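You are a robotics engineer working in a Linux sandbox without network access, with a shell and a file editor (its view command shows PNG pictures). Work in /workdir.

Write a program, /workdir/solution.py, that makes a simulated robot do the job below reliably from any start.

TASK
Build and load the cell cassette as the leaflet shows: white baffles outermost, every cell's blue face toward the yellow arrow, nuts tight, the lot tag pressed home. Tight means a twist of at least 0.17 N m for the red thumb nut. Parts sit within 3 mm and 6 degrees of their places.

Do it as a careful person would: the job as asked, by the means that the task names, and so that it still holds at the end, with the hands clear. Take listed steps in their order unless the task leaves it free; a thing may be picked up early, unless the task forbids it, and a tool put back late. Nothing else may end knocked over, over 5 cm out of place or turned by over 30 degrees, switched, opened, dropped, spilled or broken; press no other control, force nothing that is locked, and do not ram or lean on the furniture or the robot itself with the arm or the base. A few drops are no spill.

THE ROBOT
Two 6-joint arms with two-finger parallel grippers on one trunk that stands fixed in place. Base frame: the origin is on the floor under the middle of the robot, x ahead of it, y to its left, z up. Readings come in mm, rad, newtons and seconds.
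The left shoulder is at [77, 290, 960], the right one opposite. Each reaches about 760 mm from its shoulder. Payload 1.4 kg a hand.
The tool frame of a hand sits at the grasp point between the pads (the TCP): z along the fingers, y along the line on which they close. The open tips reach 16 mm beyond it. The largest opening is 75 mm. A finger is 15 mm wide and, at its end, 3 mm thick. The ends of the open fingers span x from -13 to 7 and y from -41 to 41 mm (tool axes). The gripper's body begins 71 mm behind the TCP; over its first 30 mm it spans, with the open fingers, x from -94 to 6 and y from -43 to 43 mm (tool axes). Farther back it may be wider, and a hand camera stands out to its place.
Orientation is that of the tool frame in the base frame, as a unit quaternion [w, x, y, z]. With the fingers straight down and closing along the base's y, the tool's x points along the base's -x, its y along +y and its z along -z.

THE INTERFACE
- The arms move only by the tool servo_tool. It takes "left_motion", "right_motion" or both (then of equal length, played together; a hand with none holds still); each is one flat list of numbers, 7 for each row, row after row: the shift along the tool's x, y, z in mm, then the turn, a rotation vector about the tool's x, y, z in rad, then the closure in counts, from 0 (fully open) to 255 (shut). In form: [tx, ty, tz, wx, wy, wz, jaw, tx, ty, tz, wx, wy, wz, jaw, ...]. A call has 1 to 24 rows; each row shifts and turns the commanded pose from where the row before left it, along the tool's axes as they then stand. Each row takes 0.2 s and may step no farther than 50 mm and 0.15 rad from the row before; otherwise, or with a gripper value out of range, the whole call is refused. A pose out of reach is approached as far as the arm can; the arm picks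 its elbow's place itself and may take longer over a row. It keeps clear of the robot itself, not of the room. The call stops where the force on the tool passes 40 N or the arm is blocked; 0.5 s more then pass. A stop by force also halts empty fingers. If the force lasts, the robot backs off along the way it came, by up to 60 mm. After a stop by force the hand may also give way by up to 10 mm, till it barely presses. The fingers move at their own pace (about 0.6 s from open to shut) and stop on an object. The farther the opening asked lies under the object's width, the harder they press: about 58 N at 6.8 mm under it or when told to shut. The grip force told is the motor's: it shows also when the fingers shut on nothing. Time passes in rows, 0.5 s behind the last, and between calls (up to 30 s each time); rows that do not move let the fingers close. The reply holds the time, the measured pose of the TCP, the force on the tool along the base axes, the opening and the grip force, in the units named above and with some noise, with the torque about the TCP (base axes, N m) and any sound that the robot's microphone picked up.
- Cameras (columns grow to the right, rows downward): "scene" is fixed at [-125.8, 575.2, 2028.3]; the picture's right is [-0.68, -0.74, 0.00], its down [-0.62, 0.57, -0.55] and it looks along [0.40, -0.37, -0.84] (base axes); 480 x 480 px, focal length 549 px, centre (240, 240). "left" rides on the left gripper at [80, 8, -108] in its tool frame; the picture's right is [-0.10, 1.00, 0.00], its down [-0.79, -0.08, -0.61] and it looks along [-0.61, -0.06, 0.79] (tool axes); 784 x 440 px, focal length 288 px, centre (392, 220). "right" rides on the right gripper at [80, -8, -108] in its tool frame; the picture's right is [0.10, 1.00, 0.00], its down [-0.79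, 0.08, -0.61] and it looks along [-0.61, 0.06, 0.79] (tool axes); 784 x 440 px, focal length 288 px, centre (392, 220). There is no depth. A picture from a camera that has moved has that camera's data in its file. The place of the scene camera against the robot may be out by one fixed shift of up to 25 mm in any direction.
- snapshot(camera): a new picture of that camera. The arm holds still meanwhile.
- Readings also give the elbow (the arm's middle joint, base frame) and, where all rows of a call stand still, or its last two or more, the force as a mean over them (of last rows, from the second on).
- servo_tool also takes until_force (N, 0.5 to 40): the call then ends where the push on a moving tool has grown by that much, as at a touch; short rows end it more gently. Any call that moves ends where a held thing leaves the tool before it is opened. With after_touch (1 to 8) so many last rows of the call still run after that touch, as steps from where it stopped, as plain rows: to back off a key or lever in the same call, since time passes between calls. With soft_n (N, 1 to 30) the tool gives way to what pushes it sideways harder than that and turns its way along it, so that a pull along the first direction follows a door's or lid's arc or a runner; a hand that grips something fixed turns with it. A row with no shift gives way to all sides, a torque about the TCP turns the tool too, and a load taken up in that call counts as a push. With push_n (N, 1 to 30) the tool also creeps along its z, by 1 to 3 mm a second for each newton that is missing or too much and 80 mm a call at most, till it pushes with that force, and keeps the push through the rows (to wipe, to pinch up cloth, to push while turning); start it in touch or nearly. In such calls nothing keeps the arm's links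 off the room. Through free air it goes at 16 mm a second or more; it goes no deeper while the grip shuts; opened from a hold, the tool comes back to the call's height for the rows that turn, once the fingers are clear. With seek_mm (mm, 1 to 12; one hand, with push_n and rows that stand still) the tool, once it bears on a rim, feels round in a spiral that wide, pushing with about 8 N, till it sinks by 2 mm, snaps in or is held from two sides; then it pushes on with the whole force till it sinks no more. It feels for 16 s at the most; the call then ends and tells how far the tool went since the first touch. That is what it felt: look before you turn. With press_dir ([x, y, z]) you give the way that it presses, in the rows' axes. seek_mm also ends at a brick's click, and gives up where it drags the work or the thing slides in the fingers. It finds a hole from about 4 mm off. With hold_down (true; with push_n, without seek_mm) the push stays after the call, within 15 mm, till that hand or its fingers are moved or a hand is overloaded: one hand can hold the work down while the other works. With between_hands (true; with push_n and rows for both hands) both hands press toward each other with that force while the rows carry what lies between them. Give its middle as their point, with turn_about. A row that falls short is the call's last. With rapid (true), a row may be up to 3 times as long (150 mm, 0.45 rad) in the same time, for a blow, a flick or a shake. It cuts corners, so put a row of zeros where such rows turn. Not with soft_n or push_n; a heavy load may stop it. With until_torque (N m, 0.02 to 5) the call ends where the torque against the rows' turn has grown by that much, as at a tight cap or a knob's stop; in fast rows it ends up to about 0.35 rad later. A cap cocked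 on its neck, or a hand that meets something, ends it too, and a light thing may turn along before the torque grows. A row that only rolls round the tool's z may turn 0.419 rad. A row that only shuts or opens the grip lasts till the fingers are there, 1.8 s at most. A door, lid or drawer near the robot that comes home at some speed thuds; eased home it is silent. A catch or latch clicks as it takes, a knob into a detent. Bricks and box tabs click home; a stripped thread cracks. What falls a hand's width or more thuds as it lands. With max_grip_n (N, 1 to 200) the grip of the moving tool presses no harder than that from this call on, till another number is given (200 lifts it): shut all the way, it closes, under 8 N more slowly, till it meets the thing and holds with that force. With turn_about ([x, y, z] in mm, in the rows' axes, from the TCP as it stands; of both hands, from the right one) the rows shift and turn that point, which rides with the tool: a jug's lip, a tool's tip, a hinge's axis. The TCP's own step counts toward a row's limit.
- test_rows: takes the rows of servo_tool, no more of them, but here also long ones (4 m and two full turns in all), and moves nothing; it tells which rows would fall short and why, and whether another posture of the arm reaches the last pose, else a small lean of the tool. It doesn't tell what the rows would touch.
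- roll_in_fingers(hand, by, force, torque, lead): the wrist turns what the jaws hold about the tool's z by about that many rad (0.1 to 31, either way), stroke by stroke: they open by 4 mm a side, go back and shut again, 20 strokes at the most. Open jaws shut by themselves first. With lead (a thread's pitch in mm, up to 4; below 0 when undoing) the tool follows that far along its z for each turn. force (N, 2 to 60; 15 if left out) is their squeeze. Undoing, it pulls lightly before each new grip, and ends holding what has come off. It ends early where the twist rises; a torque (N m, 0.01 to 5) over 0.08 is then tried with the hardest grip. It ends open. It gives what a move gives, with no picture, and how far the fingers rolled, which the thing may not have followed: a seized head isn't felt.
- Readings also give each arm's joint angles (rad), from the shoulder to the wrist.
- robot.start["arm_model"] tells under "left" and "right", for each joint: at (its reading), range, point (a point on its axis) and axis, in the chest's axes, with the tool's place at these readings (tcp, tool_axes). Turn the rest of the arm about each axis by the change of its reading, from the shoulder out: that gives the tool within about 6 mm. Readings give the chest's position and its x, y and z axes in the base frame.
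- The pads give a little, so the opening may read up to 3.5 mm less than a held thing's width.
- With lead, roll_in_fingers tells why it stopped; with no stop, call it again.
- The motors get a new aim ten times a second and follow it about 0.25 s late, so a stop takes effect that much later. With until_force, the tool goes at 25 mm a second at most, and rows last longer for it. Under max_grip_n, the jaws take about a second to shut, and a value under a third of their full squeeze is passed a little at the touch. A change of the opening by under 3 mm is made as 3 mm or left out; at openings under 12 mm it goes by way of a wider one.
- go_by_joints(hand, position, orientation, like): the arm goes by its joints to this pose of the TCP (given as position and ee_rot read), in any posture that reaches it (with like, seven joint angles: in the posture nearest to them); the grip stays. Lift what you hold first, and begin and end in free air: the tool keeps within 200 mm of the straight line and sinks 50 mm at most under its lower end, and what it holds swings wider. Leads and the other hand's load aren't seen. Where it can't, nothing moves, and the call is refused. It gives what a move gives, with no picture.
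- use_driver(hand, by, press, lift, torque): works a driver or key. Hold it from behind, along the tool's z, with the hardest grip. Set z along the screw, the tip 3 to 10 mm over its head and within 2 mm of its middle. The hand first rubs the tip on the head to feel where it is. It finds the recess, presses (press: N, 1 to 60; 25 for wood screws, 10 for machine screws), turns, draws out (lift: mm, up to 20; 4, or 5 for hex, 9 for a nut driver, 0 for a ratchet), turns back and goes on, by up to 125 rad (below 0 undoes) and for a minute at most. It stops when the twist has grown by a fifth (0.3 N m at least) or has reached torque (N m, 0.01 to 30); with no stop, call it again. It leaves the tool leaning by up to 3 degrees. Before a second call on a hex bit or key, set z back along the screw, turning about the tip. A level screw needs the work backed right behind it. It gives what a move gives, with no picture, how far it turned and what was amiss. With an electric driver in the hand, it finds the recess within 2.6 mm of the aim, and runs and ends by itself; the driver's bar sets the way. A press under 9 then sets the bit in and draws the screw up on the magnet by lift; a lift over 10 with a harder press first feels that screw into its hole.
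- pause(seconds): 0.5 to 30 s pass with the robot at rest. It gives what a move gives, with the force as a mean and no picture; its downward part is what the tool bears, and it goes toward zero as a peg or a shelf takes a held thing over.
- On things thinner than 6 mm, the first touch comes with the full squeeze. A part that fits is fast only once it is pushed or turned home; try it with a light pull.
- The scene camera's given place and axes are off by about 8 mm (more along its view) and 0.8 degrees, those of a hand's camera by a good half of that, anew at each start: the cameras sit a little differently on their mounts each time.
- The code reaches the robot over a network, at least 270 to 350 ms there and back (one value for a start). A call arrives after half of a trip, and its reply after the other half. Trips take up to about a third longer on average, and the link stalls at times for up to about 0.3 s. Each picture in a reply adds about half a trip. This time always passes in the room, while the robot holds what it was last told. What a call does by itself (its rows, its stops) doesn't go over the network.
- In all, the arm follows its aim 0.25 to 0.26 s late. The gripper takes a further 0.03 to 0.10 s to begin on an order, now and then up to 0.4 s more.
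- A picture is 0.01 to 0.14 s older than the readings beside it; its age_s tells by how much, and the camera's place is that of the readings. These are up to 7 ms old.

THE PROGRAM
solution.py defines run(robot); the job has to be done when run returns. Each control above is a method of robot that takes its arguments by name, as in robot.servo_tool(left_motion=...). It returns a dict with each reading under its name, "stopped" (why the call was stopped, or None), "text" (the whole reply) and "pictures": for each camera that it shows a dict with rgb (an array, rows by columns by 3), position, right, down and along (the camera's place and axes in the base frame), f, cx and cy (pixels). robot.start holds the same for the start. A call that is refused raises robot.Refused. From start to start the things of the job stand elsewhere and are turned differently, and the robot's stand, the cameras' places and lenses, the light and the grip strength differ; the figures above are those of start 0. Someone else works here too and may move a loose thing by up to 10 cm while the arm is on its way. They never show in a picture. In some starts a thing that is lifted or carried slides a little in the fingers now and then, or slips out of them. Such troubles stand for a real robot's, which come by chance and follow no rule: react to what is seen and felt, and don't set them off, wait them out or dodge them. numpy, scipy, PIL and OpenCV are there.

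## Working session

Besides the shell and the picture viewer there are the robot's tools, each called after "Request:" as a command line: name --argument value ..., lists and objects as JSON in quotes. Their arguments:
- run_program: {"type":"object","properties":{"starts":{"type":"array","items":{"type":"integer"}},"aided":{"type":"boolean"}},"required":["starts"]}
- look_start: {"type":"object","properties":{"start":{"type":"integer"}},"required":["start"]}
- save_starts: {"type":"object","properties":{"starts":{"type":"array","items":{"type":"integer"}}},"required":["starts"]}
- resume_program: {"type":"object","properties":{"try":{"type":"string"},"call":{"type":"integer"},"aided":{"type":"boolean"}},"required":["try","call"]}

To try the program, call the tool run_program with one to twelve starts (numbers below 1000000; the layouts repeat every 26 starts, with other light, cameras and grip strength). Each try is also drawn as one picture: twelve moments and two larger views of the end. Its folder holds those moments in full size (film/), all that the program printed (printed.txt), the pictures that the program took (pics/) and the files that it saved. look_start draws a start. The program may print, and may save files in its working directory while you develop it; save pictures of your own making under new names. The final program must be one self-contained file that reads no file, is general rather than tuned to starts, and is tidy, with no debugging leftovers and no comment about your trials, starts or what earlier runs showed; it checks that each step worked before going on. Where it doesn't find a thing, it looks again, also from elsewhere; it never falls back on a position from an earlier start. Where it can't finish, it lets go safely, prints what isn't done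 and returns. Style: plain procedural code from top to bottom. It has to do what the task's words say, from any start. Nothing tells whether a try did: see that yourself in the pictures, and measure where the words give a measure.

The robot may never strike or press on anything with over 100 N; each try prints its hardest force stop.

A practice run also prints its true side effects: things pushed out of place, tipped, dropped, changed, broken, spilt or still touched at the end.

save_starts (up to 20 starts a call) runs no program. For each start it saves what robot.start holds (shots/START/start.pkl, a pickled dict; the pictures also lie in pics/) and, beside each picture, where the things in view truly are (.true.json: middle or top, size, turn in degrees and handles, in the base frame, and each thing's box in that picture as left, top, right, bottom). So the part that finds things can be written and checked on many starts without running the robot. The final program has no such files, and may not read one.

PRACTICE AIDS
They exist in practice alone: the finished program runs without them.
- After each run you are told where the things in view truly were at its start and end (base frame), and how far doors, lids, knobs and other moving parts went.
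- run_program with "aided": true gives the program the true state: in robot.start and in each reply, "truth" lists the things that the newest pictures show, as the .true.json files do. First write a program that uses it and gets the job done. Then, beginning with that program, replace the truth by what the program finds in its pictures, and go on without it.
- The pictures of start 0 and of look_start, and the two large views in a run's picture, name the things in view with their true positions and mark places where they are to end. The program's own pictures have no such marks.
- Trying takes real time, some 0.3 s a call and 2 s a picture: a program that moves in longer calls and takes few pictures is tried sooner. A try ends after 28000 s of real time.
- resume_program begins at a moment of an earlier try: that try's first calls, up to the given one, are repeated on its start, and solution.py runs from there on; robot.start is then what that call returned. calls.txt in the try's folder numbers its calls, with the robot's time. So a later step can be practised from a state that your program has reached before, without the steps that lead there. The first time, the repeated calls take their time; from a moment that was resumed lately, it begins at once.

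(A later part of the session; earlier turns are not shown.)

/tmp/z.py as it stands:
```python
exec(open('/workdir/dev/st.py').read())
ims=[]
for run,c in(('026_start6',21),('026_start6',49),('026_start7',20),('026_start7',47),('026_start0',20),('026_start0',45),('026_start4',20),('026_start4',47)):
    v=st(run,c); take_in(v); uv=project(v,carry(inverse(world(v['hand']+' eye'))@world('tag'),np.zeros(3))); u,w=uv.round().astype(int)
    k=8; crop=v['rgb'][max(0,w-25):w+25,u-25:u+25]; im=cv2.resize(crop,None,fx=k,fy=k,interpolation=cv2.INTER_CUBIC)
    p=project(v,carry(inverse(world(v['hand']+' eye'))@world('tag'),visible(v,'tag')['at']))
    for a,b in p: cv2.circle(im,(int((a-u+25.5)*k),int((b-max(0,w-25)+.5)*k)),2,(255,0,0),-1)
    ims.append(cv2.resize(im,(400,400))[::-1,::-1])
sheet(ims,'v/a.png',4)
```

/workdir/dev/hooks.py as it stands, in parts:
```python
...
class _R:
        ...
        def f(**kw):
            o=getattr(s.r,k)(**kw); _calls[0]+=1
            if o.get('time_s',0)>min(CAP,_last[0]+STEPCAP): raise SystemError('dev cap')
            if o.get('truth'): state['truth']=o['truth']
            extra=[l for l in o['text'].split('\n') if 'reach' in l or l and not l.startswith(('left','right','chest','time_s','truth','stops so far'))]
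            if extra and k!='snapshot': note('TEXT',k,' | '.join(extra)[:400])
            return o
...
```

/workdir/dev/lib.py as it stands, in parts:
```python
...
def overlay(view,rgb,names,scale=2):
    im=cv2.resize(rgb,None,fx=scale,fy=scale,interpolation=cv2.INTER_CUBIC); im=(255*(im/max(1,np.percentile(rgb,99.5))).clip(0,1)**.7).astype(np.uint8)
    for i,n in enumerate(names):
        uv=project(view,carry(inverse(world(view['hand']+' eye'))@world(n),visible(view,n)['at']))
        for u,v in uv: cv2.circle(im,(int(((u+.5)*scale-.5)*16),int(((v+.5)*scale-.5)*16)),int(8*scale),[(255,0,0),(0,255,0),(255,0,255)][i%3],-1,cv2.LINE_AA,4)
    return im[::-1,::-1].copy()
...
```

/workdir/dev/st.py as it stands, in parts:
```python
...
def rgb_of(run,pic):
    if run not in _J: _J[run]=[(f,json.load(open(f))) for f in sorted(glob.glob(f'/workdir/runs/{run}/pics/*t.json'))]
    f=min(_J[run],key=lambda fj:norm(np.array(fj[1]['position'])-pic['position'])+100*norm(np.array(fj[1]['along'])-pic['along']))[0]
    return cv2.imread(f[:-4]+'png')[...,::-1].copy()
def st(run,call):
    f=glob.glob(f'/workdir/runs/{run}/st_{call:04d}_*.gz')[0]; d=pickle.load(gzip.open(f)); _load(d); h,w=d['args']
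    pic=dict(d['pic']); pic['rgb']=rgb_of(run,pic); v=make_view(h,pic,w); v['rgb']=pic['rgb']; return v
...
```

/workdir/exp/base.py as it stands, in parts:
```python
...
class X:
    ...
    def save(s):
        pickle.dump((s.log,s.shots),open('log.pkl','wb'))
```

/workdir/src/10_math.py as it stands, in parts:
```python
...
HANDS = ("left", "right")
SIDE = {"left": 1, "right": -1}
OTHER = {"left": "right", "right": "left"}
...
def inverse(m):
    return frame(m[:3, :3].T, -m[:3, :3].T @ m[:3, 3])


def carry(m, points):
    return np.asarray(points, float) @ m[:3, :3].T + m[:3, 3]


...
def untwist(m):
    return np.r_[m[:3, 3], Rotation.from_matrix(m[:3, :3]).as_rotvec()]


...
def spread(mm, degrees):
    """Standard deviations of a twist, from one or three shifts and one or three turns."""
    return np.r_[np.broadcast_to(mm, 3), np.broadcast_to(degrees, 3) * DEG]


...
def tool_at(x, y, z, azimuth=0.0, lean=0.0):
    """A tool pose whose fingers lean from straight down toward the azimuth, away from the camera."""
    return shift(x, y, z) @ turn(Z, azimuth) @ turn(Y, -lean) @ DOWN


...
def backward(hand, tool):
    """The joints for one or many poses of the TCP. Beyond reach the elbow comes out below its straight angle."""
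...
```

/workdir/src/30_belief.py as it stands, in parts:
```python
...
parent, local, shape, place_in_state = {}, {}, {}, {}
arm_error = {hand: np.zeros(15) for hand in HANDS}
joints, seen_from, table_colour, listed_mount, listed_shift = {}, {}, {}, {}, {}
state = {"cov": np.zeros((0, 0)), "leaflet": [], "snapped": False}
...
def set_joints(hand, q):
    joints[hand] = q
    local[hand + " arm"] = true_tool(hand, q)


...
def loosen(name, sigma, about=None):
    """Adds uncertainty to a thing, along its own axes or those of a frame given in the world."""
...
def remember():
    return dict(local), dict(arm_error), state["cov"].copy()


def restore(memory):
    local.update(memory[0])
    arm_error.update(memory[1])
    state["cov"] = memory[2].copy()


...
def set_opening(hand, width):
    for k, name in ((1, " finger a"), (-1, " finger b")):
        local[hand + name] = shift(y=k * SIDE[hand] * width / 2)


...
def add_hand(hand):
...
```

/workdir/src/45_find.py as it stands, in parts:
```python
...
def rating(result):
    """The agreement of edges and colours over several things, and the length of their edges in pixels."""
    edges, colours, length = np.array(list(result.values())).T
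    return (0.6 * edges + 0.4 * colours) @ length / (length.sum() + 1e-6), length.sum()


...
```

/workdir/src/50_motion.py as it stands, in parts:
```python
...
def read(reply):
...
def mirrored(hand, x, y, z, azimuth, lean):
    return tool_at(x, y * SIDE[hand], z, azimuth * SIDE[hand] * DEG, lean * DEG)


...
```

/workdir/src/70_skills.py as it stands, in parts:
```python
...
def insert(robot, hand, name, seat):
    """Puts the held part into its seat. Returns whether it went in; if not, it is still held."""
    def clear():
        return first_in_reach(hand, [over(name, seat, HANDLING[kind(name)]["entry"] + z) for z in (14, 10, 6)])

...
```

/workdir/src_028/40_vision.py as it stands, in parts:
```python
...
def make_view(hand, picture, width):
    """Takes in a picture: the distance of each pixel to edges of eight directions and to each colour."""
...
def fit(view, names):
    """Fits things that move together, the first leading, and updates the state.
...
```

```bash
cd /workdir && awk '$1>=195 && $1<=256' runs/029_start20/log.txt | grep -v -E 'fit (rack|stand|comb|tag|block|nut 1)|tooth|find' | cut -c1-120; ls runs/029_start20/ov_02[2-5]*; cat z.py | head -30
```

```text
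195 464.3 stroke 140 (-148.0, 837.0) 5.36 24.6 24.5 [-0.16 -2.41  1.36  0.37 -0.12 -0.82] 0.07
198 470.8   fit base 0 0.89 3436.46
198 470.8   fit nut 2 0 0.93 275.24
198 470.8    TRUE nut 2 [114.    0.8  97. ] err [ 1.4 -0.9  1.2] tilt 0
199 474.7 arrive right [  1.85   2.12   3.75 -10.29   2.48   6.24]
200 477.1 arrive right [-0.06  0.35  0.41 -0.74  4.41  2.59]
202 480.1 TEXT servo_tool stopped in row 9 (right hand): the held thing left the tool; the commanded pose is now the mea
202 483.1 stroke 140 (82.0, 837.0) 5.2 23.9 24.6 [  0.11  -2.31   1.05 -13.73   0.15 -80.29] 0.05
205 487.9   fit base 0 0.88 3328.29
205 487.9   fit nut 2 0 0.97 273.54
205 487.9    TRUE nut 2 [114.    0.8  97. ] err [ 1.5 -0.8  1.1] tilt 0
206 491.8 arrive right [ 0.07  0.5   0.02 -1.1  -2.75  1.85]
208 498.9 stroke 140 (67.0, 837.0) 5.12 24.7 24.0 [ 2.89 -2.4   0.56  0.75  0.83 -0.88] 0.08
211 505.4   fit base 0 0.91 3353.6
211 505.4   fit nut 2 0 0.92 271.49
211 505.4    TRUE nut 2 [114.    0.8  97. ] err [ 1.6 -0.8  0.9] tilt 0
213 514.1 stroke 140 (-60.0, 837.0) 4.91 24.4 24.4 [ 1.98 -2.27 -0.81  0.63  0.51 -0.55] 0.04
216 520.6   fit base 0 0.91 3317.3
216 520.6   fit nut 2 0 0.93 273.54
216 520.6    TRUE nut 2 [114.    0.8  96. ] err [ 1.7 -0.7  1.6] tilt 0
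218 529.4 stroke 140 (161.0, 836.0) 4.62 24.6 24.5 [ 0.9  -2.37 -0.23  0.57  0.4  -0.64] 0.07
221 535.9   fit base 0 0.92 3353.25
221 535.9   fit nut 2 0 0.93 271.21
221 535.9    TRUE nut 2 [114.    0.8  96. ] err [ 1.8 -0.7  1.4] tilt 0
222 539.8 arrive right [ 0.65  2.85  1.1  -9.4   2.66  4.63]
223 542.3 arrive right [-1.32 -0.56  1.43  1.65 -2.31 -2.05]
225 550.2 stroke 140 (24.0, 836.0) 4.36 24.0 23.9 [ 2.04 -2.25  0.11  0.24  0.42 -0.29] 0.07
228 557.0   fit base 0 0.91 3439.13
228 557.0   fit nut 2 0 0.95 276.06
228 557.0    TRUE nut 2 [114.1   1.8  95. ] err [ 1.8 -1.6  2. ] tilt 0
229 560.8 arrive right [  1.04   1.67   3.04 -11.35   3.86  -1.36]
230 563.3 arrive right [-0.43 -0.85 -0.57 -2.32 -4.26 -0.85]
232 571.3 stroke 140 (-118.0, 835.0) 4.03 24.4 24.3 [ 0.68 -2.51 -0.23  0.31  0.62 -0.64] 0.05
235 578.0   fit base 0 0.89 3399.2
235 578.0   fit nut 2 0 0.93 274.19
235 578.0    TRUE nut 2 [114.   -1.4  95. ] err [1.9 1.6 1.9] tilt 0
236 581.8 arrive right [ 0.82  3.19  2.88 -9.94  4.99  0.1 ]
237 584.2 arrive right [ 1.33  0.9  -1.52  1.91 -0.04  1.86]
239 592.3 stroke 140 (100.0, 835.0) 3.89 24.4 24.0 [-4.73 -2.07  0.66  0.25 -0.58 -0.3 ] 0.08
242 598.8   fit base 0 0.87 3425.3
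242 598.8   fit nut 2 0 0.95 274.23
242 598.8    TRUE nut 2 [113.   -1.4  95. ] err [3.  1.6 1.5] tilt 0
243 602.6 arrive right [ 0.06  0.58  1.83 -1.7   4.    4.08]
244 605.1 arrive right [-0.13  0.76  1.46 -3.43  2.44 -0.1 ]
246 612.4 stroke 140 (-56.0, 835.0) 3.48 24.6 21.7 [-7.5  -1.57  0.39  0.16 -1.61  0.36] 0.01
249 618.9   fit base 0 0.89 3472.62
249 618.9   fit nut 2 0 0.95 277.79
249 618.9    TRUE nut 2 [114.1  -0.4  94. ] err [2.1 0.8 2.3] tilt 0
250 622.6 arrive right [-1.4   0.12  0.33 -4.13  3.6  -0.68]
252 625.5 TEXT servo_tool stopped in row 21 (right hand): the held thing left the tool; the commanded pose is now the me
252 630.5 stroke 140 (168.0, 834.0) 3.29 23.9 35.8 [-3.07 -1.15 -0.51  0.03  0.02 -0.37] 0.03
255 637.0   fit base 0 0.28 3264.24
255 637.0   fit base 1 0.29 3242.16
255 637.0   fit base 4 0.4 2867.57
255 637.0 SOUGHT base False
255 637.0   fit nut 2 0 0.17 272.53
255 637.0   fit nut 2 1 0.24 271.11
255 637.0   fit nut 2 4 0.47 229.58
255 637.0    TRUE nut 2 [113.1  -1.4  94. ] err [3.  1.7 2.3] tilt 0
256 643.3 arrive right [-4.14 -4.65  2.17 16.26 -8.55 -1.65]
runs/029_start20/ov_0221.jpg
runs/029_start20/ov_0228.jpg
runs/029_start20/ov_0235.jpg
runs/029_start20/ov_0242.jpg
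runs/029_start20/ov_0249.jpg
runs/029_start20/ov_0255.jpg
"""z.py half-width thing run:call ... -> v/a.png: overlays cropped round a thing (call a-b = all; RAW=1 without dots)"""
exec(open('/workdir/dev/st.py').read())
from PIL import Image,ImageDraw
h=int(sys.argv[1]); name=sys.argv[2]; fs=[]
for a in sys.argv[3:]:
    if ':' in a: r,a=a.split(':')
    have=sorted(int(f[-8:-4]) for f in glob.glob(f'runs/{r}/ov_*.jpg'))
    if '-' in a: lo,hi=map(int,a.split('-')); fs+=[(r,k) for k in have if lo<=k<=hi]
    else: fs.append((r,min(have,key=lambda k:abs(k-int(a)))))
c=min(int(os.environ.get('C',4)),len(fs)); w=int(os.environ.get('S',1600//max(c,2))); hh=h*3//4; t=w*hh//h
W=Image.new('RGB',(c*w,t*((len(fs)+c-1)//c)))
for i,(r,a) in enumerate(fs):
    v=st(r,a); n=held.get(v['hand']) or list(held.values())[0] if name=='held' else name
    u=project(v,carry(inverse(world(v['hand']+' eye')),middle(n))); cx,cy=int(1568-2*u[0]),int(880-2*u[1])
    im=Image.open(f'runs/{r}/ov_{a:04d}.jpg') if not os.environ.get('RAW') else Image.fromarray(overlay(v,v['rgb'],[]))
    im=im.crop((cx-h,cy-hh,cx+h,cy+hh)).resize((w,t),Image.LANCZOS); ImageDraw.Draw(im).text((4,2),f"{r[9:]}:{a} {v['hand']}",fill=(255,255,0))
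    W.paste(im,((i%c)*w,(i//c)*t))
W.save('v/a.png'); print([a for r,a in fs])
```

```bash
cd /workdir && export OMP_NUM_THREADS=1 OPENBLAS_NUM_THREADS=1; C=3 S=480 python z.py 200 "nut 2" 029_start20:228-255 029_start14:321
```

```text
[228, 235, 242, 249, 255, 319]
```

View /workdir/v/a.png

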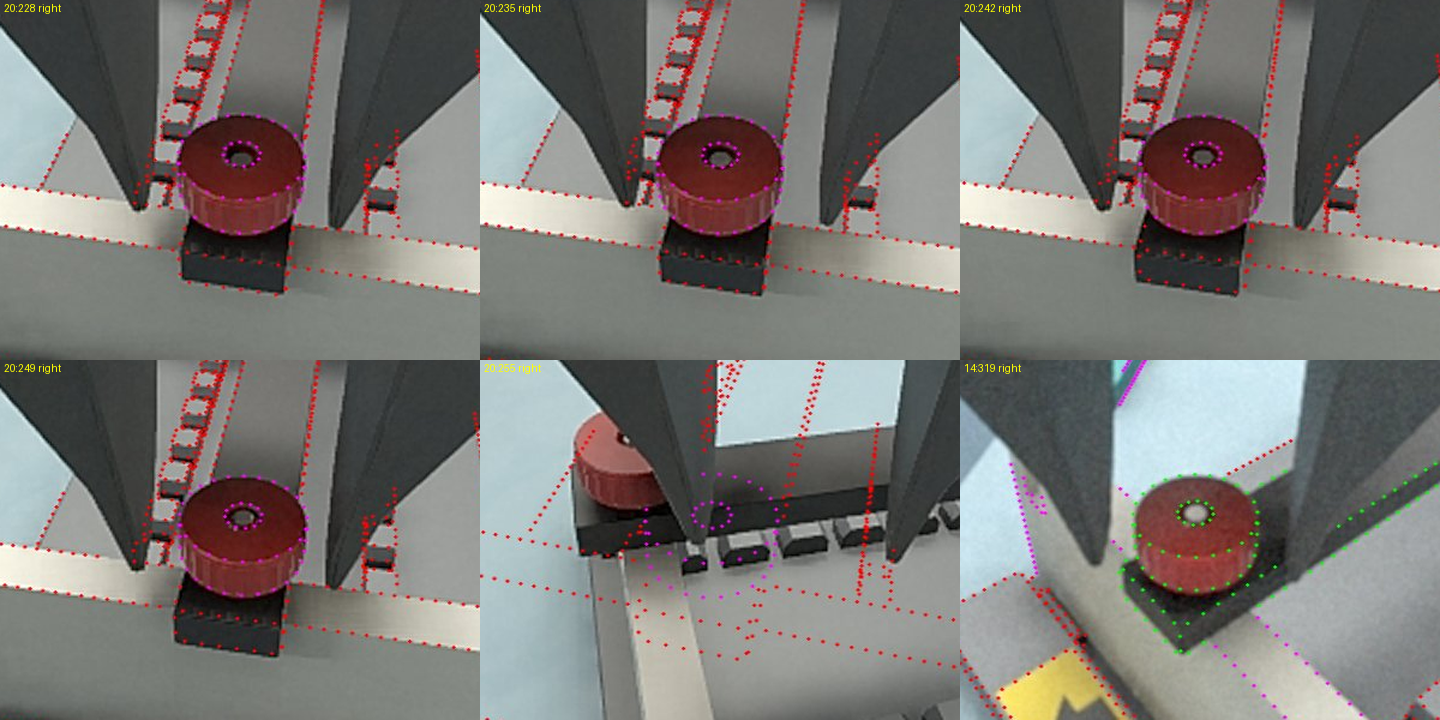

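```bash
cd /workdir && export OMP_NUM_THREADS=1 OPENBLAS_NUM_THREADS=1; cat > /tmp/t2.py <<'E'
exec(open('/workdir/dev/st.py').read())
def note(*a): pass
np.set_printoptions(precision=1,suppress=True,linewidth=200)
for run,calls in (('029_start20',(2,4,6,198,228,249)),('029_start14',(2,4,319,552)),('029_start3',(2,4,533))):
    fs=sorted(int(f.split('_')[-2]) for f in glob.glob(f'runs/{run}/st_*gz'))
    for c in calls:
        c=min(fs,key=lambda k:abs(k-c)); v=st(run,c); h=v['hand']; e=h+' eye'
        sd=np.sqrt(np.diag(state['cov'])[place_in_state[e]])*(1,1,1,57,57,57); e0=local[e].copy()
        loosen(e,spread((3,3,5),0.6)); r=fit(v,[h+' finger a',h+' finger b'])
        print(run[-2:],c,h,round(v['width'],1),'eye vs listed',untwist(inverse(listed_mount[h])@e0)*(1,1,1,57,57,57),'sd',sd,'refit: tcp moves',(carry(inverse(local[e]),(0,0,8))-carry(inverse(e0),(0,0,8))),np.round(rating(r),2))
E
python /tmp/t2.py
```

```text
20 4 left 0.0 eye vs listed [-1.4  3.7 -1.8  0.2 -0.2  0.1] sd [1.2 0.4 0.3 0.2 0.4 0.2] refit: tcp moves [ 0.4 -0.6 -1.4] [  0.8 325.8]
20 4 left 0.0 eye vs listed [-1.4  3.7 -1.8  0.2 -0.2  0.1] sd [1.2 0.4 0.3 0.2 0.4 0.2] refit: tcp moves [ 0.4 -0.6 -1.2] [  0.8 325.1]
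20 6 left 0.0 eye vs listed [-1.5  3.7 -1.8  0.2 -0.2  0.1] sd [1.2 0.4 0.3 0.2 0.4 0.2] refit: tcp moves [ 0.4 -0.5 -1.3] [  0.8 324.8]
20 198 right 39.5 eye vs listed [-0.9 -0.8 -0.4 -0.2  0.3 -0.1] sd [0.9 0.3 0.3 0.1 0.3 0.3] refit: tcp moves [-3.4 -2.1  0.3] [  0.8 512.9]
20 228 right 38.9 eye vs listed [-0.9 -0.8 -0.4 -0.2  0.3 -0.1] sd [0.9 0.3 0.3 0.1 0.3 0.3] refit: tcp moves [-3.4 -2.2  0.3] [  0.8 512.3]
20 249 right 38.7 eye vs listed [-0.9 -0.8 -0.4 -0.2  0.3 -0.1] sd [0.9 0.3 0.3 0.1 0.3 0.3] refit: tcp moves [-3.3 -2.2  0.4] [  0.8 511.9]
14 4 left 0.0 eye vs listed [ 0.4 -0.2  8.8 -0.2 -0.3 -0.4] sd [1.1 0.3 0.3 0.2 0.4 0.2] refit: tcp moves [ 0.2  0.7 -3.8] [  0.8 389.4]
14 4 left 0.0 eye vs listed [ 0.4 -0.2  8.8 -0.2 -0.3 -0.4] sd [1.1 0.3 0.3 0.2 0.4 0.2] refit: tcp moves [ 0.2  0.5 -2.2] [  0.8 381.3]
14 319 right 38.9 eye vs listed [-3.6 -0.5 -1.5  0.1  0.3  0.1] sd [0.3 0.2 0.2 0.1 0.1 0.1] refit: tcp moves [-0.5 -0.3 -1.7] [  0.8 520.8]
14 549 left 39.4 eye vs listed [ 1.1  0.   9.1  0.  -0.6 -0.3] sd [0.3 0.2 0.2 0.1 0.1 0.1] refit: tcp moves [ 0.2  0.8 -4.6] [  0.8 623.7]
t3 4 left 0.0 eye vs listed [-5.2 -1.9 -2.7  0.  -0.4  0. ] sd [1.1 0.4 0.2 0.2 0.4 0.2] refit: tcp moves [ 0.4 -0.9 -0.1] [  0.8 330.9]
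t3 4 left 0.0 eye vs listed [-5.2 -1.9 -2.7  0.  -0.4  0. ] sd [1.1 0.4 0.2 0.2 0.4 0.2] refit: tcp moves [ 0.4 -0.9 -0. ] [  0.8 331.1]
t3 533 left 38.5 eye vs listed [-5.8 -2.4 -2.7 -0.2 -0.3 -0.2] sd [0.3 0.2 0.2 0.1 0.1 0.1] refit: tcp moves [ 0.  -0.6 -1.5] [  0.8 518.9]
```

```bash
cd /workdir && export OMP_NUM_THREADS=1 OPENBLAS_NUM_THREADS=1; cat dev/lib.py | head -30; cat > /tmp/t3.py <<'E'
exec(open('/workdir/dev/st.py').read())
from PIL import Image
def note(*a): pass
W=Image.new('RGB',(1560,1320)); i=0
for run,c in (('029_start20',0),('029_start20',228),('029_start14',549)):
    if c==0:
        f=sorted(glob.glob(f'runs/{run}/st_0000*')); print(f, sorted(glob.glob(f'runs/{run}/pics/*'))[:6])
        c=[int(f.split('_')[-2]) for f in sorted(glob.glob(f'runs/{run}/st_*right.gz'))][0]; print(c)
    v=st(run,c); h=v['hand']; e=h+' eye'; names=[h+' finger a',h+' finger b']
    for k in range(2):
        im=Image.fromarray(overlay(v,v['rgb'],names)); print(im.size)
        W.paste(im.crop((784-390,0,784+390,440)),(780*k,440*i))
        loosen(e,spread((3,3,5),0.6)); r=fit(v,names)
    i+=1
W.save('v/a.png')
E
python /tmp/t3.py
```

```text
import pickle,sys,time,glob,json,os
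for _f in sorted(glob.glob('/workdir/src/[1-4]*.py')): exec(compile(open(_f).read(),_f,'exec'))
np.set_printoptions(precision=2,suppress=True,linewidth=170)
def overlay(view,rgb,names,scale=2):
    im=cv2.resize(rgb,None,fx=scale,fy=scale,interpolation=cv2.INTER_CUBIC); im=(255*(im/max(1,np.percentile(rgb,99.5))).clip(0,1)**.7).astype(np.uint8)
    for i,n in enumerate(names):
        uv=project(view,carry(inverse(world(view['hand']+' eye'))@world(n),visible(view,n)['at']))
        for u,v in uv: cv2.circle(im,(int(((u+.5)*scale-.5)*16),int(((v+.5)*scale-.5)*16)),int(8*scale),[(255,0,0),(0,255,0),(255,0,255)][i%3],-1,cv2.LINE_AA,4)
    return im[::-1,::-1].copy()
def sheet(ims,out,cols=1):
    ims=list(ims)
    while len(ims)%cols: ims.append(ims[0]*0)
    cv2.imwrite(out,np.vstack([np.hstack(ims[i:i+cols]) for i in range(0,len(ims),cols)])[...,::-1])
def reset(st):
    for d in(parent,local,shape,place_in_state,joints,seen_from,table_colour): d.clear()
    state['cov']=np.zeros((0,0)); leaflet.clear()
    for h in HANDS: arm_error[h]=np.zeros(15)
    import types; wake(types.SimpleNamespace(start=st))
def start(k): return pickle.load(open(f'/workdir/shots/{k%26}/start.pkl','rb'))
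PAL=np.array([(70,70,70),(255,255,255),(0,200,150),(255,0,0),(255,255,0),(0,0,255),(150,200,230)],np.uint8)
def maskpic(v):
    im=np.zeros(v['image'].shape,np.uint8)
    for i in(0,6,1,5,2,3,4): im[v['maps'][8+i]==0]=PAL[i]
    return im[::-1,::-1]
VERB=0
def note(*a):
    if VERB: print(*[round(float(x),2) if isinstance(x,(float,np.floating)) else x for x in a])
def trace(*a): pass
def checkpoint(*a): pass
[] ['runs/029_start20/pics/000_left.json', 'runs/029_start20/pics/000_left.png', 'runs/029_start20/pics/000_right.json', 'runs/029_start20/pics/000_right.png', 'runs/029_start20/pics/000_scene.json', 'runs/029_start20/pics/000_scene.png']
14
(1568, 880)
(1568, 880)
(1568, 880)
(1568, 880)
(1568, 880)
(1568, 880)
```

View /workdir/v/a.png

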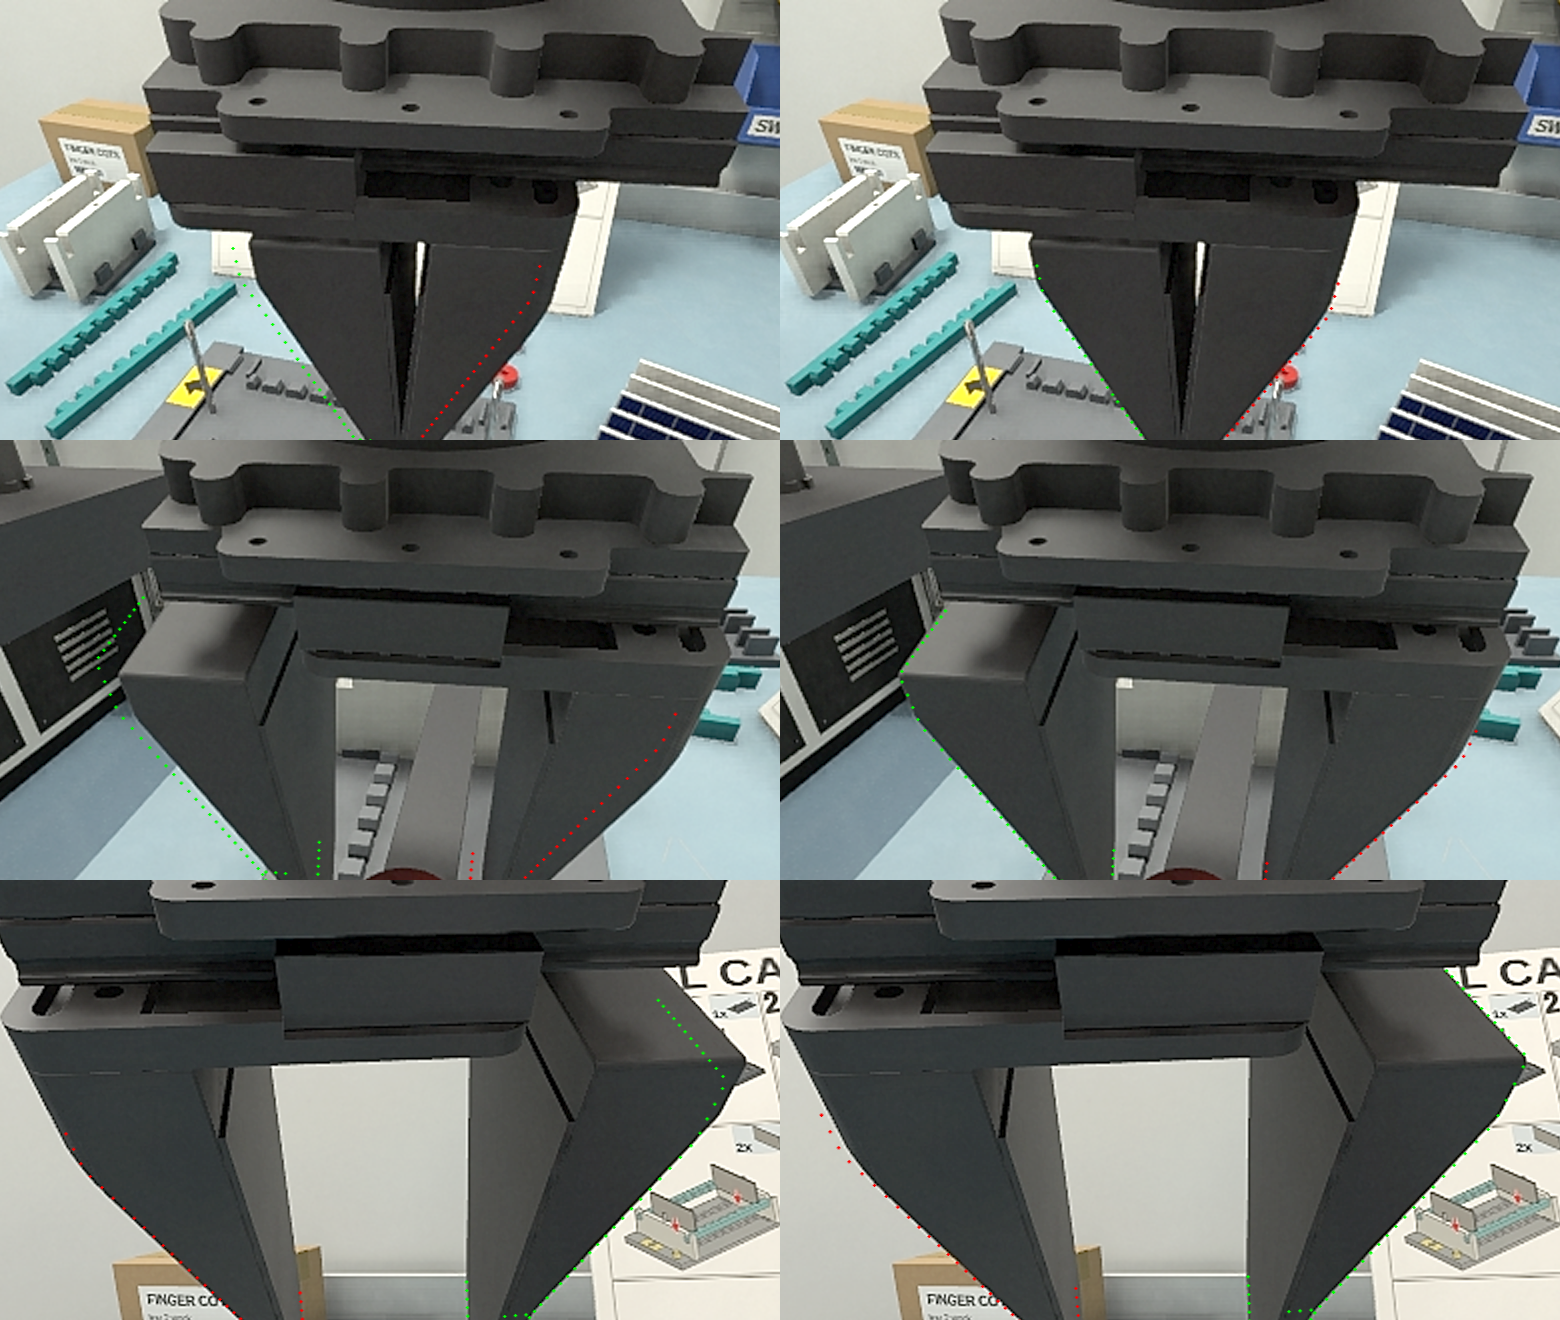

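```bash
cd /workdir && export OMP_NUM_THREADS=1 OPENBLAS_NUM_THREADS=1; cat > dev/eyes.py <<'E'
"""collect finger pictures: per run and hand, a few per opening class"""
exec(open('/workdir/dev/st.py').read())
out={}
for run in sorted(os.listdir('runs')):
    if not run.startswith(('028','029')): continue
    got={}
    for f in sorted(glob.glob(f'runs/{run}/st_*gz')):
        d=pickle.load(gzip.open(f)); h,w=d['args']
        if h in d['held']: continue
        cl=0 if w<2 else 1 if w<21 else 2 if w<34 else 3 if w<50 else 4
        got.setdefault((h,cl),[]).append((f,w,d['pic'],d['local'][h+' eye'],d['listed_mount'][h]))
    for (h,cl),L in got.items():
        for k in np.unique(np.linspace(0,len(L)-1,3).round().astype(int)):
            f,w,pic,eye,lm=L[k]; out.setdefault((run,h),[]).append(dict(w=w,cl=cl,f=pic['f'],cx=pic['cx'],cy=pic['cy'],eye=eye,lm=lm,jpg=cv2.imencode('.png',rgb_of(run,pic))[1]))
    for h in HANDS:
        j=json.load(open(f'runs/{run}/pics/000_{h}.json')); e=out[(run,h)][0]
        out[(run,h)].insert(0,dict(e,w=75.0,cl=4,jpg=cv2.imencode('.png',cv2.imread(f'runs/{run}/pics/000_{h}.png')[...,::-1])[1]))
pickle.dump(out,open('dev/eyes.pkl','wb')); print(len(out),sum(map(len,out.values())))
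E
python dev/eyes.py; ls -la dev/eyes.pkl; df -h /workdir | tail -1
```

```text
40 375
-rw-r--r-- 1 agent agent 178716832 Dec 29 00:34 dev/eyes.pkl
/dev/vda        252G  8.4G   73G  11% /
```

```bash
cd /workdir && export OMP_NUM_THREADS=1 OPENBLAS_NUM_THREADS=1; cat > dev/eyefit.py <<'E'
exec(open('/workdir/dev/st.py').read())
np.set_printoptions(precision=1,suppress=True,linewidth=220)
D=pickle.load(open('dev/eyes.pkl','rb'))
def fresh(lm,h):
    for d in(parent,local,shape,place_in_state,joints,seen_from,table_colour): d.clear()
    state['cov']=np.zeros((0,0))
    for k in HANDS: arm_error[k]=np.zeros(15); listed_mount[k]=lm; listed_shift[k]=np.zeros(3); add_hand(k); set_opening(k,75)
    set_joints(OTHER[h],backward(OTHER[h],mirrored(OTHER[h],330,560,970,0,5)))
def mk(h,e):
    c=tool_at(330,250*SIDE[h],990)@e['lm']
    pic=dict(rgb=cv2.imdecode(e['jpg'],1),f=e['f'],cx=e['cx'],cy=e['cy'],position=c[:3,3],right=c[:3,0],down=c[:3,1],along=c[:3,2])
    v=make_view(h,pic,e['w']); v['rgb']=pic['rgb']; return v
def tcp(eye): return carry(inverse(eye),(0,0,8))
if __name__=='__main__':
  R={}
  for (run,h),L in list(D.items())[int(sys.argv[1])::2]:
    fresh(L[0]['lm'],h); m0=remember(); rows=[]
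    for e in L:
        v=mk(h,e); best=(0,None)
        for k in range(3):
            restore(m0); r=rating(fit(v,[h+' finger a',h+' finger b']))
            if r[0]>best[0]: best=r[0],local[h+' eye']
        rows.append((e['cl'],best[0],*tcp(best[1]))); e['fit']=best[1]
    rows=np.array(rows); med=np.median(rows[:,2:],0); R[run,h]=rows,[e['fit'] for e in L]
    print(run[-9:],h[0],'wake',tcp(L[1]['eye'])-med,'end',tcp(L[-1]['eye'])-med,'first',rows[0,2:]-med,'sd',rows[:,2:].std(0),'q',rows[:,1].mean().round(2),flush=True)
  pickle.dump(R,open(f'/tmp/eye{sys.argv[1]}.pkl','wb'))
E
python dev/eyefit.py 0 > /tmp/o0 & python dev/eyefit.py 1 > /tmp/o1; wait; cat /tmp/o0 /tmp/o1; python - <<'E'
import pickle,numpy as np
np.set_printoptions(precision=2,suppress=True)
for i in (0,1):
    R=pickle.load(open(f'/tmp/eye{i}.pkl','rb'))
    for hh in ('left','right'):
      A=[np.c_[r[:,:2],r[:,2:]-np.median(r[:,2:],0)] for (run,h),(r,_) in R.items() if h==hh]
      if A:
        A=np.concatenate(A)
        for c in range(5): a=A[A[:,0]==c]; print(hh,c,len(a),np.median(a[:,1:],0),a[:,2:].std(0)) if len(a) else 0
E
```

```text
28_start1 l wake [ 8.6 -2.1 -2.3] end [ 8.6 -1.7 -2.4] first [ 8.6 -2.1 -2.3] sd [24.2  6.  11. ] q 0.58
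8_start11 l wake [-18.3  -2.1  -1.5] end [-18.3  -1.9  -1.5] first [-18.3  -2.1  -1.6] sd [15.5  6.4 11.2] q 0.58
8_start13 l wake [ 6.1 -1.6  4.2] end [ 6.1 -1.4  4.3] first [ 6.1 -1.6  4.2] sd [17.7  4.5 11. ] q 0.54
8_start14 l wake [  0.9  -8.4 -19.6] end [  0.9  -7.9 -20.1] first [  0.9  -8.3 -19.6] sd [10.8  6.5 11.5] q 0.67
8_start20 l wake [ 1.8 -2.2 -4.7] end [ 1.9 -2.3 -4.1] first [ 1.8 -2.2 -4.7] sd [17.   7.2 15.8] q 0.59
8_start21 l wake [-9.6 -2.6  3.3] end [-9.6 -2.4  3.1] first [-9.7 -1.1 -0.2] sd [16.7  5.8  9.2] q 0.55
8_start22 l wake [-1.4 -0.6 -4.5] end [-1.4 -0.6 -4.5] first [-1.4 -0.6 -4.5] sd [15.   8.4 11.5] q 0.59
8_start23 l wake [ 2.4 -7.8 -5.8] end [ 2.4 -7.6 -5.9] first [ 2.4 -7.8 -5.9] sd [13.5  8.6 14.6] q 0.61
8_start24 l wake [ 18.2  -2.3 -12. ] end [ 18.5  -2.4 -11.9] first [ 18.2  -2.4 -12.1] sd [17.5  3.6 10.5] q 0.62
8_start25 l wake [  0.1  -1.4 -12.3] end [  0.1  -1.5 -12. ] first [  0.1  -1.3 -12.2] sd [13.7  8.9 13.2] q 0.53
28_start5 l wake [-3.  -6.5 -1.9] end [-3.  -6.4 -1.9] first [-3.  -6.5 -1.9] sd [16.8  6.8 17.1] q 0.57
28_start8 l wake [-7.1 -1.4  0.7] end [-7.2 -1.1  0.3] first [-7.1 -1.4  0.6] sd [16.4  5.5  6.9] q 0.56
29_start0 l wake [ -0.3  -0.1 -10.8] end [ -0.2  -0.1 -10.9] first [-0.2 -1.5 -7.5] sd [15.4  9.2 12.3] q 0.56
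29_start1 l wake [20.2 -2.1 -1.9] end [20.1 -1.9 -2. ] first [20.2 -2.1 -2.1] sd [19.6  5.2  8.9] q 0.6
9_start11 l wake [ -8.3  -1.2 -10.5] end [ -8.3  -1.  -10.4] first [ -8.3  -1.2 -10.5] sd [15.7  7.4 11.3] q 0.59
9_start14 l wake [  1.1 -10.9 -22.2] end [  1.1 -10.6 -22.5] first [  1.1 -10.9 -22.2] sd [10.9  6.4 12.9] q 0.61
9_start20 l wake [ 7.8 -5.7 -4.4] end [ 7.8 -5.7 -4.2] first [ 7.7 -5.8 -4.3] sd [18.5  8.4 14.9] q 0.62
9_start23 l wake [ 6.5 -4.9 -7.9] end [ 6.6 -4.6 -8. ] first [ 6.5 -4.9 -8. ] sd [17.4  7.7 11.5] q 0.59
9_start24 l wake [ 22.5   0.  -15.9] end [ 22.7  -0.1 -16.1] first [ 22.5   0.  -15.9] sd [15.7  7.   9.6] q 0.59
29_start3 l wake [16.4 -2.9 -3.8] end [16.6 -3.  -3.8] first [16.4 -2.9 -3.9] sd [16.5  6.1 16.5] q 0.59
28_start1 r wake [17.   0.1 -0.1] end [17.1  0.4 -0.5] first [17.  0.  0.] sd [12.1 11.1 14.2] q 0.61
8_start11 r wake [ -0.    0.7 -15.3] end [ -0.1   1.  -15.4] first [  0.    0.7 -15.3] sd [15.   8.3 12.9] q 0.58
8_start13 r wake [ 8.1 -1.2  2.7] end [ 8.2 -1.2  3. ] first [ 8.1 -1.2  2.6] sd [14.9  8.9 13.9] q 0.64
8_start14 r wake [ 5.  -3.4 -9.1] end [ 5.  -3.5 -8.6] first [ 5.2 -3.3 -8.8] sd [16.4  6.3 14.8] q 0.59
8_start20 r wake [-0.  -0.6 -9.5] end [-1.2 -0.4 -8.5] first [-3.3 -3.6 -3.5] sd [12.   9.  18.5] q 0.61
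8_start21 r wake [ -0.8  -2.  -22.5] end [ -0.8  -1.8 -22.5] first [ -0.8  -2.  -22.6] sd [10.9  8.2 11.8] q 0.64
8_start22 r wake [ -1.5   1.1 -10.1] end [-1.3  1.1 -9. ] first [ -1.3   1.  -10.1] sd [9.4 5.  6.8] q 0.6
8_start23 r wake [ 1.7  4.3 -3. ] end [ 1.7  4.1 -2.8] first [1.7 3.  0. ] sd [12.2  5.2 10.7] q 0.58
8_start24 r wake [-22.2  -0.2  -3.7] end [-22.6  -0.2  -3.8] first [-22.7  -1.7   0. ] sd [17.4  3.4 11.4] q 0.61
8_start25 r wake [-4.8 -1.7 -7.6] end [-4.8 -1.3 -7.8] first [-4.8 -1.7 -7.5] sd [13.2  7.6 12.6] q 0.59
28_start5 r wake [ 0.7 -2.5 -1.2] end [ 0.6 -2.4 -1.4] first [ 0.7 -2.5 -1.2] sd [21.7  4.9 10.3] q 0.61
28_start8 r wake [-9.5 -0.9  3. ] end [-9.5 -0.9  3.1] first [-9.5 -0.9  3. ] sd [17.2  7.6  4.7] q 0.62
29_start0 r wake [  0.8  -9.5 -10.9] end [  0.7  -9.3 -10.8] first [  0.8  -9.5 -10.9] sd [ 6.8 10.8 11.5] q 0.6
29_start1 r wake [ 0.7 -5.  -0.1] end [ 0.8 -4.9  0.1] first [ 0.7 -5.1  0. ] sd [13.9  5.8 18. ] q 0.62
9_start11 r wake [ 3.6 -2.  -5.2] end [ 3.5 -1.8 -5.1] first [ 3.6 -2.  -5.2] sd [15.9  6.3 11.7] q 0.6
9_start14 r wake [0.  2.1 2.2] end [0.1 2.  2.5] first [0.  0.9 5.4] sd [15.6 11.6  8.7] q 0.61
9_start20 r wake [ 0.   0.3 -0.3] end [0.2 0.4 0.4] first [ 0.   0.1 -0. ] sd [ 8.9  7.6 13.7] q 0.6
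9_start23 r wake [-0.   1.3 -1.9] end [ 0.1  1.2 -1.7] first [0. 0. 1.] sd [13.3  7.1 16.6] q 0.58
9_start24 r wake [-8.2  6.  -2.5] end [-8.2  6.  -2.3] first [-8.3  6.  -2.5] sd [17.3  9.9 11.2] q 0.61
29_start3 r wake [ 5.6  0.7 -3.9] end [ 7.   0.2 -1.7] first [ 5.6  0.7 -3.9] sd [ 9.3  5.9 11. ] q 0.6
left 0 60 [ 0.5  -7.3   1.3  -1.22] [19.13  8.95  9.82]
left 1 17 [ 0.53  2.74 -0.38  0.  ] [21.28  4.65 13.32]
left 2 60 [ 0.6  -1.02 -0.22  3.04] [16.4   6.79 13.08]
left 3 51 [0.63 7.54 1.29 5.15] [12.16  5.77 13.58]
left 4 20 [ 0.76  1.44 -2.11 -4.58] [10.21  2.91  6.69]
right 0 60 [ 0.53  0.   -0.9  -3.79] [15.99  9.22 11.88]
right 1 24 [0.57 0.73 0.   1.09] [19.85  6.22 12.68]
right 2 21 [0.64 9.63 0.   2.68] [16.21  9.98 11.68]
right 3 42 [ 0.67  0.    6.77 12.93] [10.45  5.71 12.14]
right 4 20 [ 0.75  0.   -1.07 -1.88] [7.54 3.06 6.68]
```

```bash
cd /workdir && export OMP_NUM_THREADS=1 OPENBLAS_NUM_THREADS=1; sed -i 's/        v=mk(h,e); best=(0,None)/        restore(m0); v=mk(h,e); m1=remember(); best=(0,None)/; s/            restore(m0); r=rating/            restore(m1); r=rating/' dev/eyefit.py; cat >> dev/eyefit.py <<'E'
E
cat > /tmp/sum.py <<'E'
import pickle,numpy as np
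np.set_printoptions(precision=2,suppress=True)
for i in (0,1):
    R=pickle.load(open(f'/tmp/eye{i}.pkl','rb'))
    for hh in ('left','right'):
      A=[np.c_[r[:,:2],r[:,2:]-np.median(r[:,2:],0)] for (run,h),(r,_) in R.items() if h==hh]
      if A:
        A=np.concatenate(A)
        for c in range(5): a=A[A[:,0]==c]; print(hh,c,len(a),np.median(a[:,1:],0),a[:,2:].std(0)) if len(a) else 0
E
python dev/eyefit.py 0 > /tmp/o0 & python dev/eyefit.py 1 > /tmp/o1; wait; cat /tmp/o0 /tmp/o1 | sed -E 's/end \[[^]]*\] //' ; python /tmp/sum.py
```

```text
28_start1 l wake [-0.  -0.5  5. ] first [-0.  -0.5  5. ] sd [0.1 0.4 1.8] q 0.77
8_start11 l wake [-0.3 -0.6  4.9] first [-0.3 -0.6  4.9] sd [0.1 0.4 1.4] q 0.76
8_start13 l wake [-0.2 -0.4  4.8] first [-0.2 -0.4  4.8] sd [0.1 0.3 1.6] q 0.77
8_start14 l wake [-0.2 -0.6  2.9] first [-0.3 -0.5  2.9] sd [0.1 0.4 2.6] q 0.77
8_start20 l wake [-0.3  0.7  1.5] first [-2.2  4.  -0.2] sd [0.6 1.1 0.6] q 0.75
8_start21 l wake [-0.3 -0.9  5.3] first [-0.3 -0.9  5.2] sd [0.1 0.3 1.7] q 0.77
8_start22 l wake [-0.4 -0.5  4.8] first [-0.4 -0.5  4.9] sd [0.1 0.2 1.6] q 0.78
8_start23 l wake [-0.2 -0.6  4.8] first [-0.2 -0.6  4.7] sd [0.1 0.2 1.5] q 0.78
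8_start24 l wake [-0.2  0.7  1.7] first [-0.2  0.7  1.7] sd [0.1 0.3 1.3] q 0.76
8_start25 l wake [-0.3  1.   1.3] first [-0.4  1.1  1.4] sd [0.1 0.5 2.4] q 0.77
28_start5 l wake [-0.5 -0.6  4.7] first [-0.5 -0.6  4.7] sd [0.2 0.4 2.3] q 0.74
28_start8 l wake [-0.1 -0.7  5.3] first [-0.1 -0.7  5.3] sd [0.1 0.3 1.7] q 0.77
29_start0 l wake [-0.5  0.9  1.3] first [-0.4 -0.6  4.6] sd [0.1 0.4 1.5] q 0.77
29_start1 l wake [-0.1 -0.6  4.7] first [-0.1 -0.6  4.7] sd [0.1 0.4 1.9] q 0.77
9_start11 l wake [-0.3 -0.7  4.8] first [-0.3 -0.7  4.8] sd [0.1 0.2 1.5] q 0.78
9_start14 l wake [-0.1 -0.5  3. ] first [-0.1 -0.5  3.1] sd [0.1 0.4 2.7] q 0.77
9_start20 l wake [-0.3  0.7  1.2] first [-0.3  0.7  1.3] sd [0.1 0.2 0.6] q 0.78
9_start23 l wake [-0.2 -0.5  4.7] first [-0.2 -0.6  4.6] sd [0.1 0.2 1.5] q 0.78
9_start24 l wake [-0.2  0.9  2.4] first [ 0.1 -0.8  5.8] sd [0.1 0.4 2.3] q 0.79
29_start3 l wake [-0.2  0.7  1.3] first [-0.2  0.7  1.2] sd [0.1 0.2 1. ] q 0.79
28_start1 r wake [ 0.4 -0.6  5.3] first [ 0.3 -0.7  5.4] sd [0.1 0.3 1.9] q 0.76
8_start11 r wake [ 0.2 -0.3  4.1] first [ 0.2 -0.3  4.1] sd [0.1 0.5 2.5] q 0.76
8_start13 r wake [ 0.2 -0.7  4.8] first [ 0.2 -0.5  4.5] sd [0.1 0.2 1.4] q 0.78
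8_start14 r wake [0.4 0.6 1.8] first [0.3 0.6 1.8] sd [0.1 0.3 1.2] q 0.76
8_start20 r wake [ 3.3  2.2 -0.5] first [ 0.  -0.7  5.3] sd [0.1 0.3 2. ] q 0.77
8_start21 r wake [ 0.3 -0.3  0.6] first [ 0.3 -0.3  0.5] sd [0.1 0.4 1.9] q 0.76
8_start22 r wake [ 0.7  0.4 -1.7] first [ 0.9  0.3 -1.7] sd [0.4 0.3 1.3] q 0.77
8_start23 r wake [0.3 1.2 1.4] first [0.3 0.  4.3] sd [0.1 0.4 2.1] q 0.76
8_start24 r wake [ 0.5  0.9 -0.3] first [ 0.4  0.9 -0.4] sd [0.2 0.6 1.3] q 0.77
8_start25 r wake [ 0.  -0.2  2.4] first [-0.  -0.   2.3] sd [0.  0.3 1.2] q 0.77
28_start5 r wake [ 0.3 -0.4  5.2] first [ 0.3 -0.4  5.2] sd [0.1 0.4 1.9] q 0.77
28_start8 r wake [ 0.3 -0.8  3.6] first [ 0.3 -0.8  3.6] sd [0.1 0.3 1.6] q 0.78
29_start0 r wake [ 0.3 -0.1 -0.1] first [ 0.3 -0.2  0. ] sd [0.1 0.3 1.8] q 0.77
29_start1 r wake [ 0.3 -0.6  5. ] first [ 0.3 -0.6  5.1] sd [0.1 0.3 1.8] q 0.78
9_start11 r wake [ 0.2 -0.5  4.6] first [ 0.2 -0.5  4.5] sd [0.1 0.3 2.6] q 0.76
9_start14 r wake [0.4 0.5 1.5] first [0.5 0.5 1.7] sd [0.2 0.2 0.9] q 0.79
9_start20 r wake [ 3.3  2.3 -1.8] first [ 0.  -0.6  4. ] sd [0.  0.4 1.8] q 0.77
9_start23 r wake [0.3 1.1 0.8] first [ 0.3 -0.2  3.8] sd [0.1 0.3 1.8] q 0.78
9_start24 r wake [ 0.5  0.8 -0.2] first [ 0.5  0.8 -0.3] sd [0.2 0.4 0.5] q 0.79
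29_start3 r wake [-0.1 -0.3 -0. ] first [-0.1 -0.3 -0.1] sd [0.8 0.7 1.7] q 0.56
left 0 60 [ 0.81 -0.01 -0.03  0.92] [0.08 0.15 1.48]
left 1 17 [ 0.73 -0.07 -0.68 -0.24] [0.09 0.2  1.01]
left 2 60 [ 0.76  0.02  0.01 -0.65] [0.07 0.16 0.67]
left 3 51 [0.76 0.02 0.19 0.  ] [0.06 0.26 0.81]
left 4 20 [ 0.76 -0.25 -0.54  4.7 ] [0.44 1.09 1.71]
right 0 60 [0.8  0.   0.   0.27] [0.3  0.3  1.62]
right 1 24 [ 0.74  0.02 -0.49 -1.16] [0.07 0.27 1.22]
right 2 21 [ 0.76 -0.04  0.   -0.91] [0.04 0.18 0.45]
right 3 42 [ 0.76 -0.01  0.21 -0.05] [0.11 0.36 1.35]
right 4 20 [ 0.75  0.28 -0.32  3.68] [0.2  0.5  2.23]
```

```bash
cd /workdir && export OMP_NUM_THREADS=1 OPENBLAS_NUM_THREADS=1; cat > /tmp/t4.py <<'E'
exec(open('/workdir/dev/eyefit.py').read().split("if __name__")[0])
from PIL import Image
R=pickle.load(open('/tmp/eye0.pkl','rb'))
key=('028_start11','left'); L=D[key]; rows,fits=R[key]; print(rows)
fresh(L[0]['lm'],'left')
W=Image.new('RGB',(1600,1200))
for i,k in enumerate((0,int(np.flatnonzero(rows[:,0]==3)[0]))):
    v=mk('left',L[k]); local['left eye']=fits[k]
    im=Image.fromarray(overlay(v,v['rgb'],['left finger a','left finger b'],3))
    W.paste(im.crop((1176-800,180,1176+800,780)),(0,600*i))
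W.save('v/a.png')
E
python /tmp/t4.py; sed -n 1,40p dev/fing.py | cut -c1-200
```

```text
[[  4.    0.8  -3.   -6.8 139.9]
 [  0.    0.8  -2.7  -6.1 135.7]
 [  0.    0.8  -2.6  -6.1 135.8]
 [  0.    0.8  -2.7  -6.1 135.7]
 [  3.    0.8  -2.6  -5.9 135.2]
 [  3.    0.7  -2.6  -6.  135. ]
 [  3.    0.8  -2.6  -5.9 135.2]
 [  2.    0.8  -2.6  -6.1 134.7]
 [  2.    0.7  -2.6  -6.3 134.2]
 [  2.    0.7  -2.6  -6.1 134.7]
 [  1.    0.7  -2.7  -7.  134.9]
 [  1.    0.7  -2.7  -6.8 135. ]
 [  1.    0.7  -2.6  -6.7 134. ]]
exec(open('/workdir/dev/bun.py').read())
p=dict(P0); free=[k for k in p if k[0]=='f']
rig(p); cams=[]
S=pickle.load(open('runs/008_start0/log.pkl','rb'))[1]
for k in range(26):
    st=pickle.load(open(f'shots/{k}/start.pkl','rb'))
    for h in HANDS:
        pics=[(st['pictures'][h],75.)]
        if k==0: pics+=[(s,s['read'][h+'_grip_width']) for s in S[:14] if s['cam']==h]
        elif os.path.exists(f'runs/012_start{k}'): pics+=[(s,0.) for s in pickle.load(open(f'runs/012_start{k}/log.pkl','rb')) if s['cam']==h][:2]
        vs=[]
        for pic,w in pics:
            table_colour.clear(); v=make_view(h,pic,w); v['rgb']=pic['rgb']; vs.append(v)
        put(h+' eye',h,nominal_mount(h),spread((5,5,7),.6)); set_opening(h,75); r=fit(vs[0],[h+' finger a',h+' finger b'])
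        for v in vs: del v['maps']
        cams.append([h,vs,local[h+' eye'],k])
for it,reach in enumerate((4,3,3,2,2,1.5,1.2,1.2)):
    rig(p); N=6*len(cams)+len(free); H=np.zeros((N,N)); g=np.zeros(N); R=[]
    for ci,(h,vs,M,k) in enumerate(cams):
        local[h+' eye']=M
        for v in vs:
            set_opening(h,v['width'])
            for n in(h+' finger a',h+' finger b'):
                jac,jp,w,off,st=rows(v,n,p,free,reach); J=np.c_[-jac@adjoint(inverse(world(n))@world(h+' eye')),jp]; idx=np.r_[6*ci:6*ci+6,N-len(free):N]
                H[np.ix_(idx,idx)]+=J.T@(J*w[:,None]); g[idx]+=J.T@(w*off); R.append(off[st>2])
        L=np.diag(1/spread((5,5,7),.5)**2); H[6*ci:6*ci+6,6*ci:6*ci+6]+=L; g[6*ci:6*ci+6]-=L@untwist(inverse(nominal_mount(h))@M)
    H[-len(free):,-len(free):]+=np.eye(len(free))*.3
    x=np.linalg.solve(H,g)
    for ci,c in enumerate(cams): c[2]=c[2]@twist(x[6*ci:6*ci+6])
    for j,n in enumerate(free): p[n]+=x[N-len(free)+j]
    R=np.concatenate(R); print(np.median(abs(R)).round(2),(abs(R)<1).mean().round(2))
print({k:round(float(p[k]),1) for k in free})
E=np.array([untwist(inverse(nominal_mount(h))@M) for h,vs,M,k in cams]); E[:,3:]/=DEG; print(E[::2].mean(0),E[1::2].mean(0),E.std(0),abs(E).max(0),E[:2])
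pickle.dump(p,open('dev/p1.pkl','wb')); rig(p); ims=[]
for ci,vi in((0,0),(0,3),(1,5),(6,0),(23,1),(40,0)):
    h,vs,M,k=cams[ci]; local[h+' eye']=M; set_opening(h,vs[vi]['width']); ims.append(overlay(vs[vi],vs[vi]['rgb'],[h+' finger a',h+' finger b',h+' carriage',h+' body'],1.5)[:450,190:990])
sheet(ims,'v/m.png',2)
```

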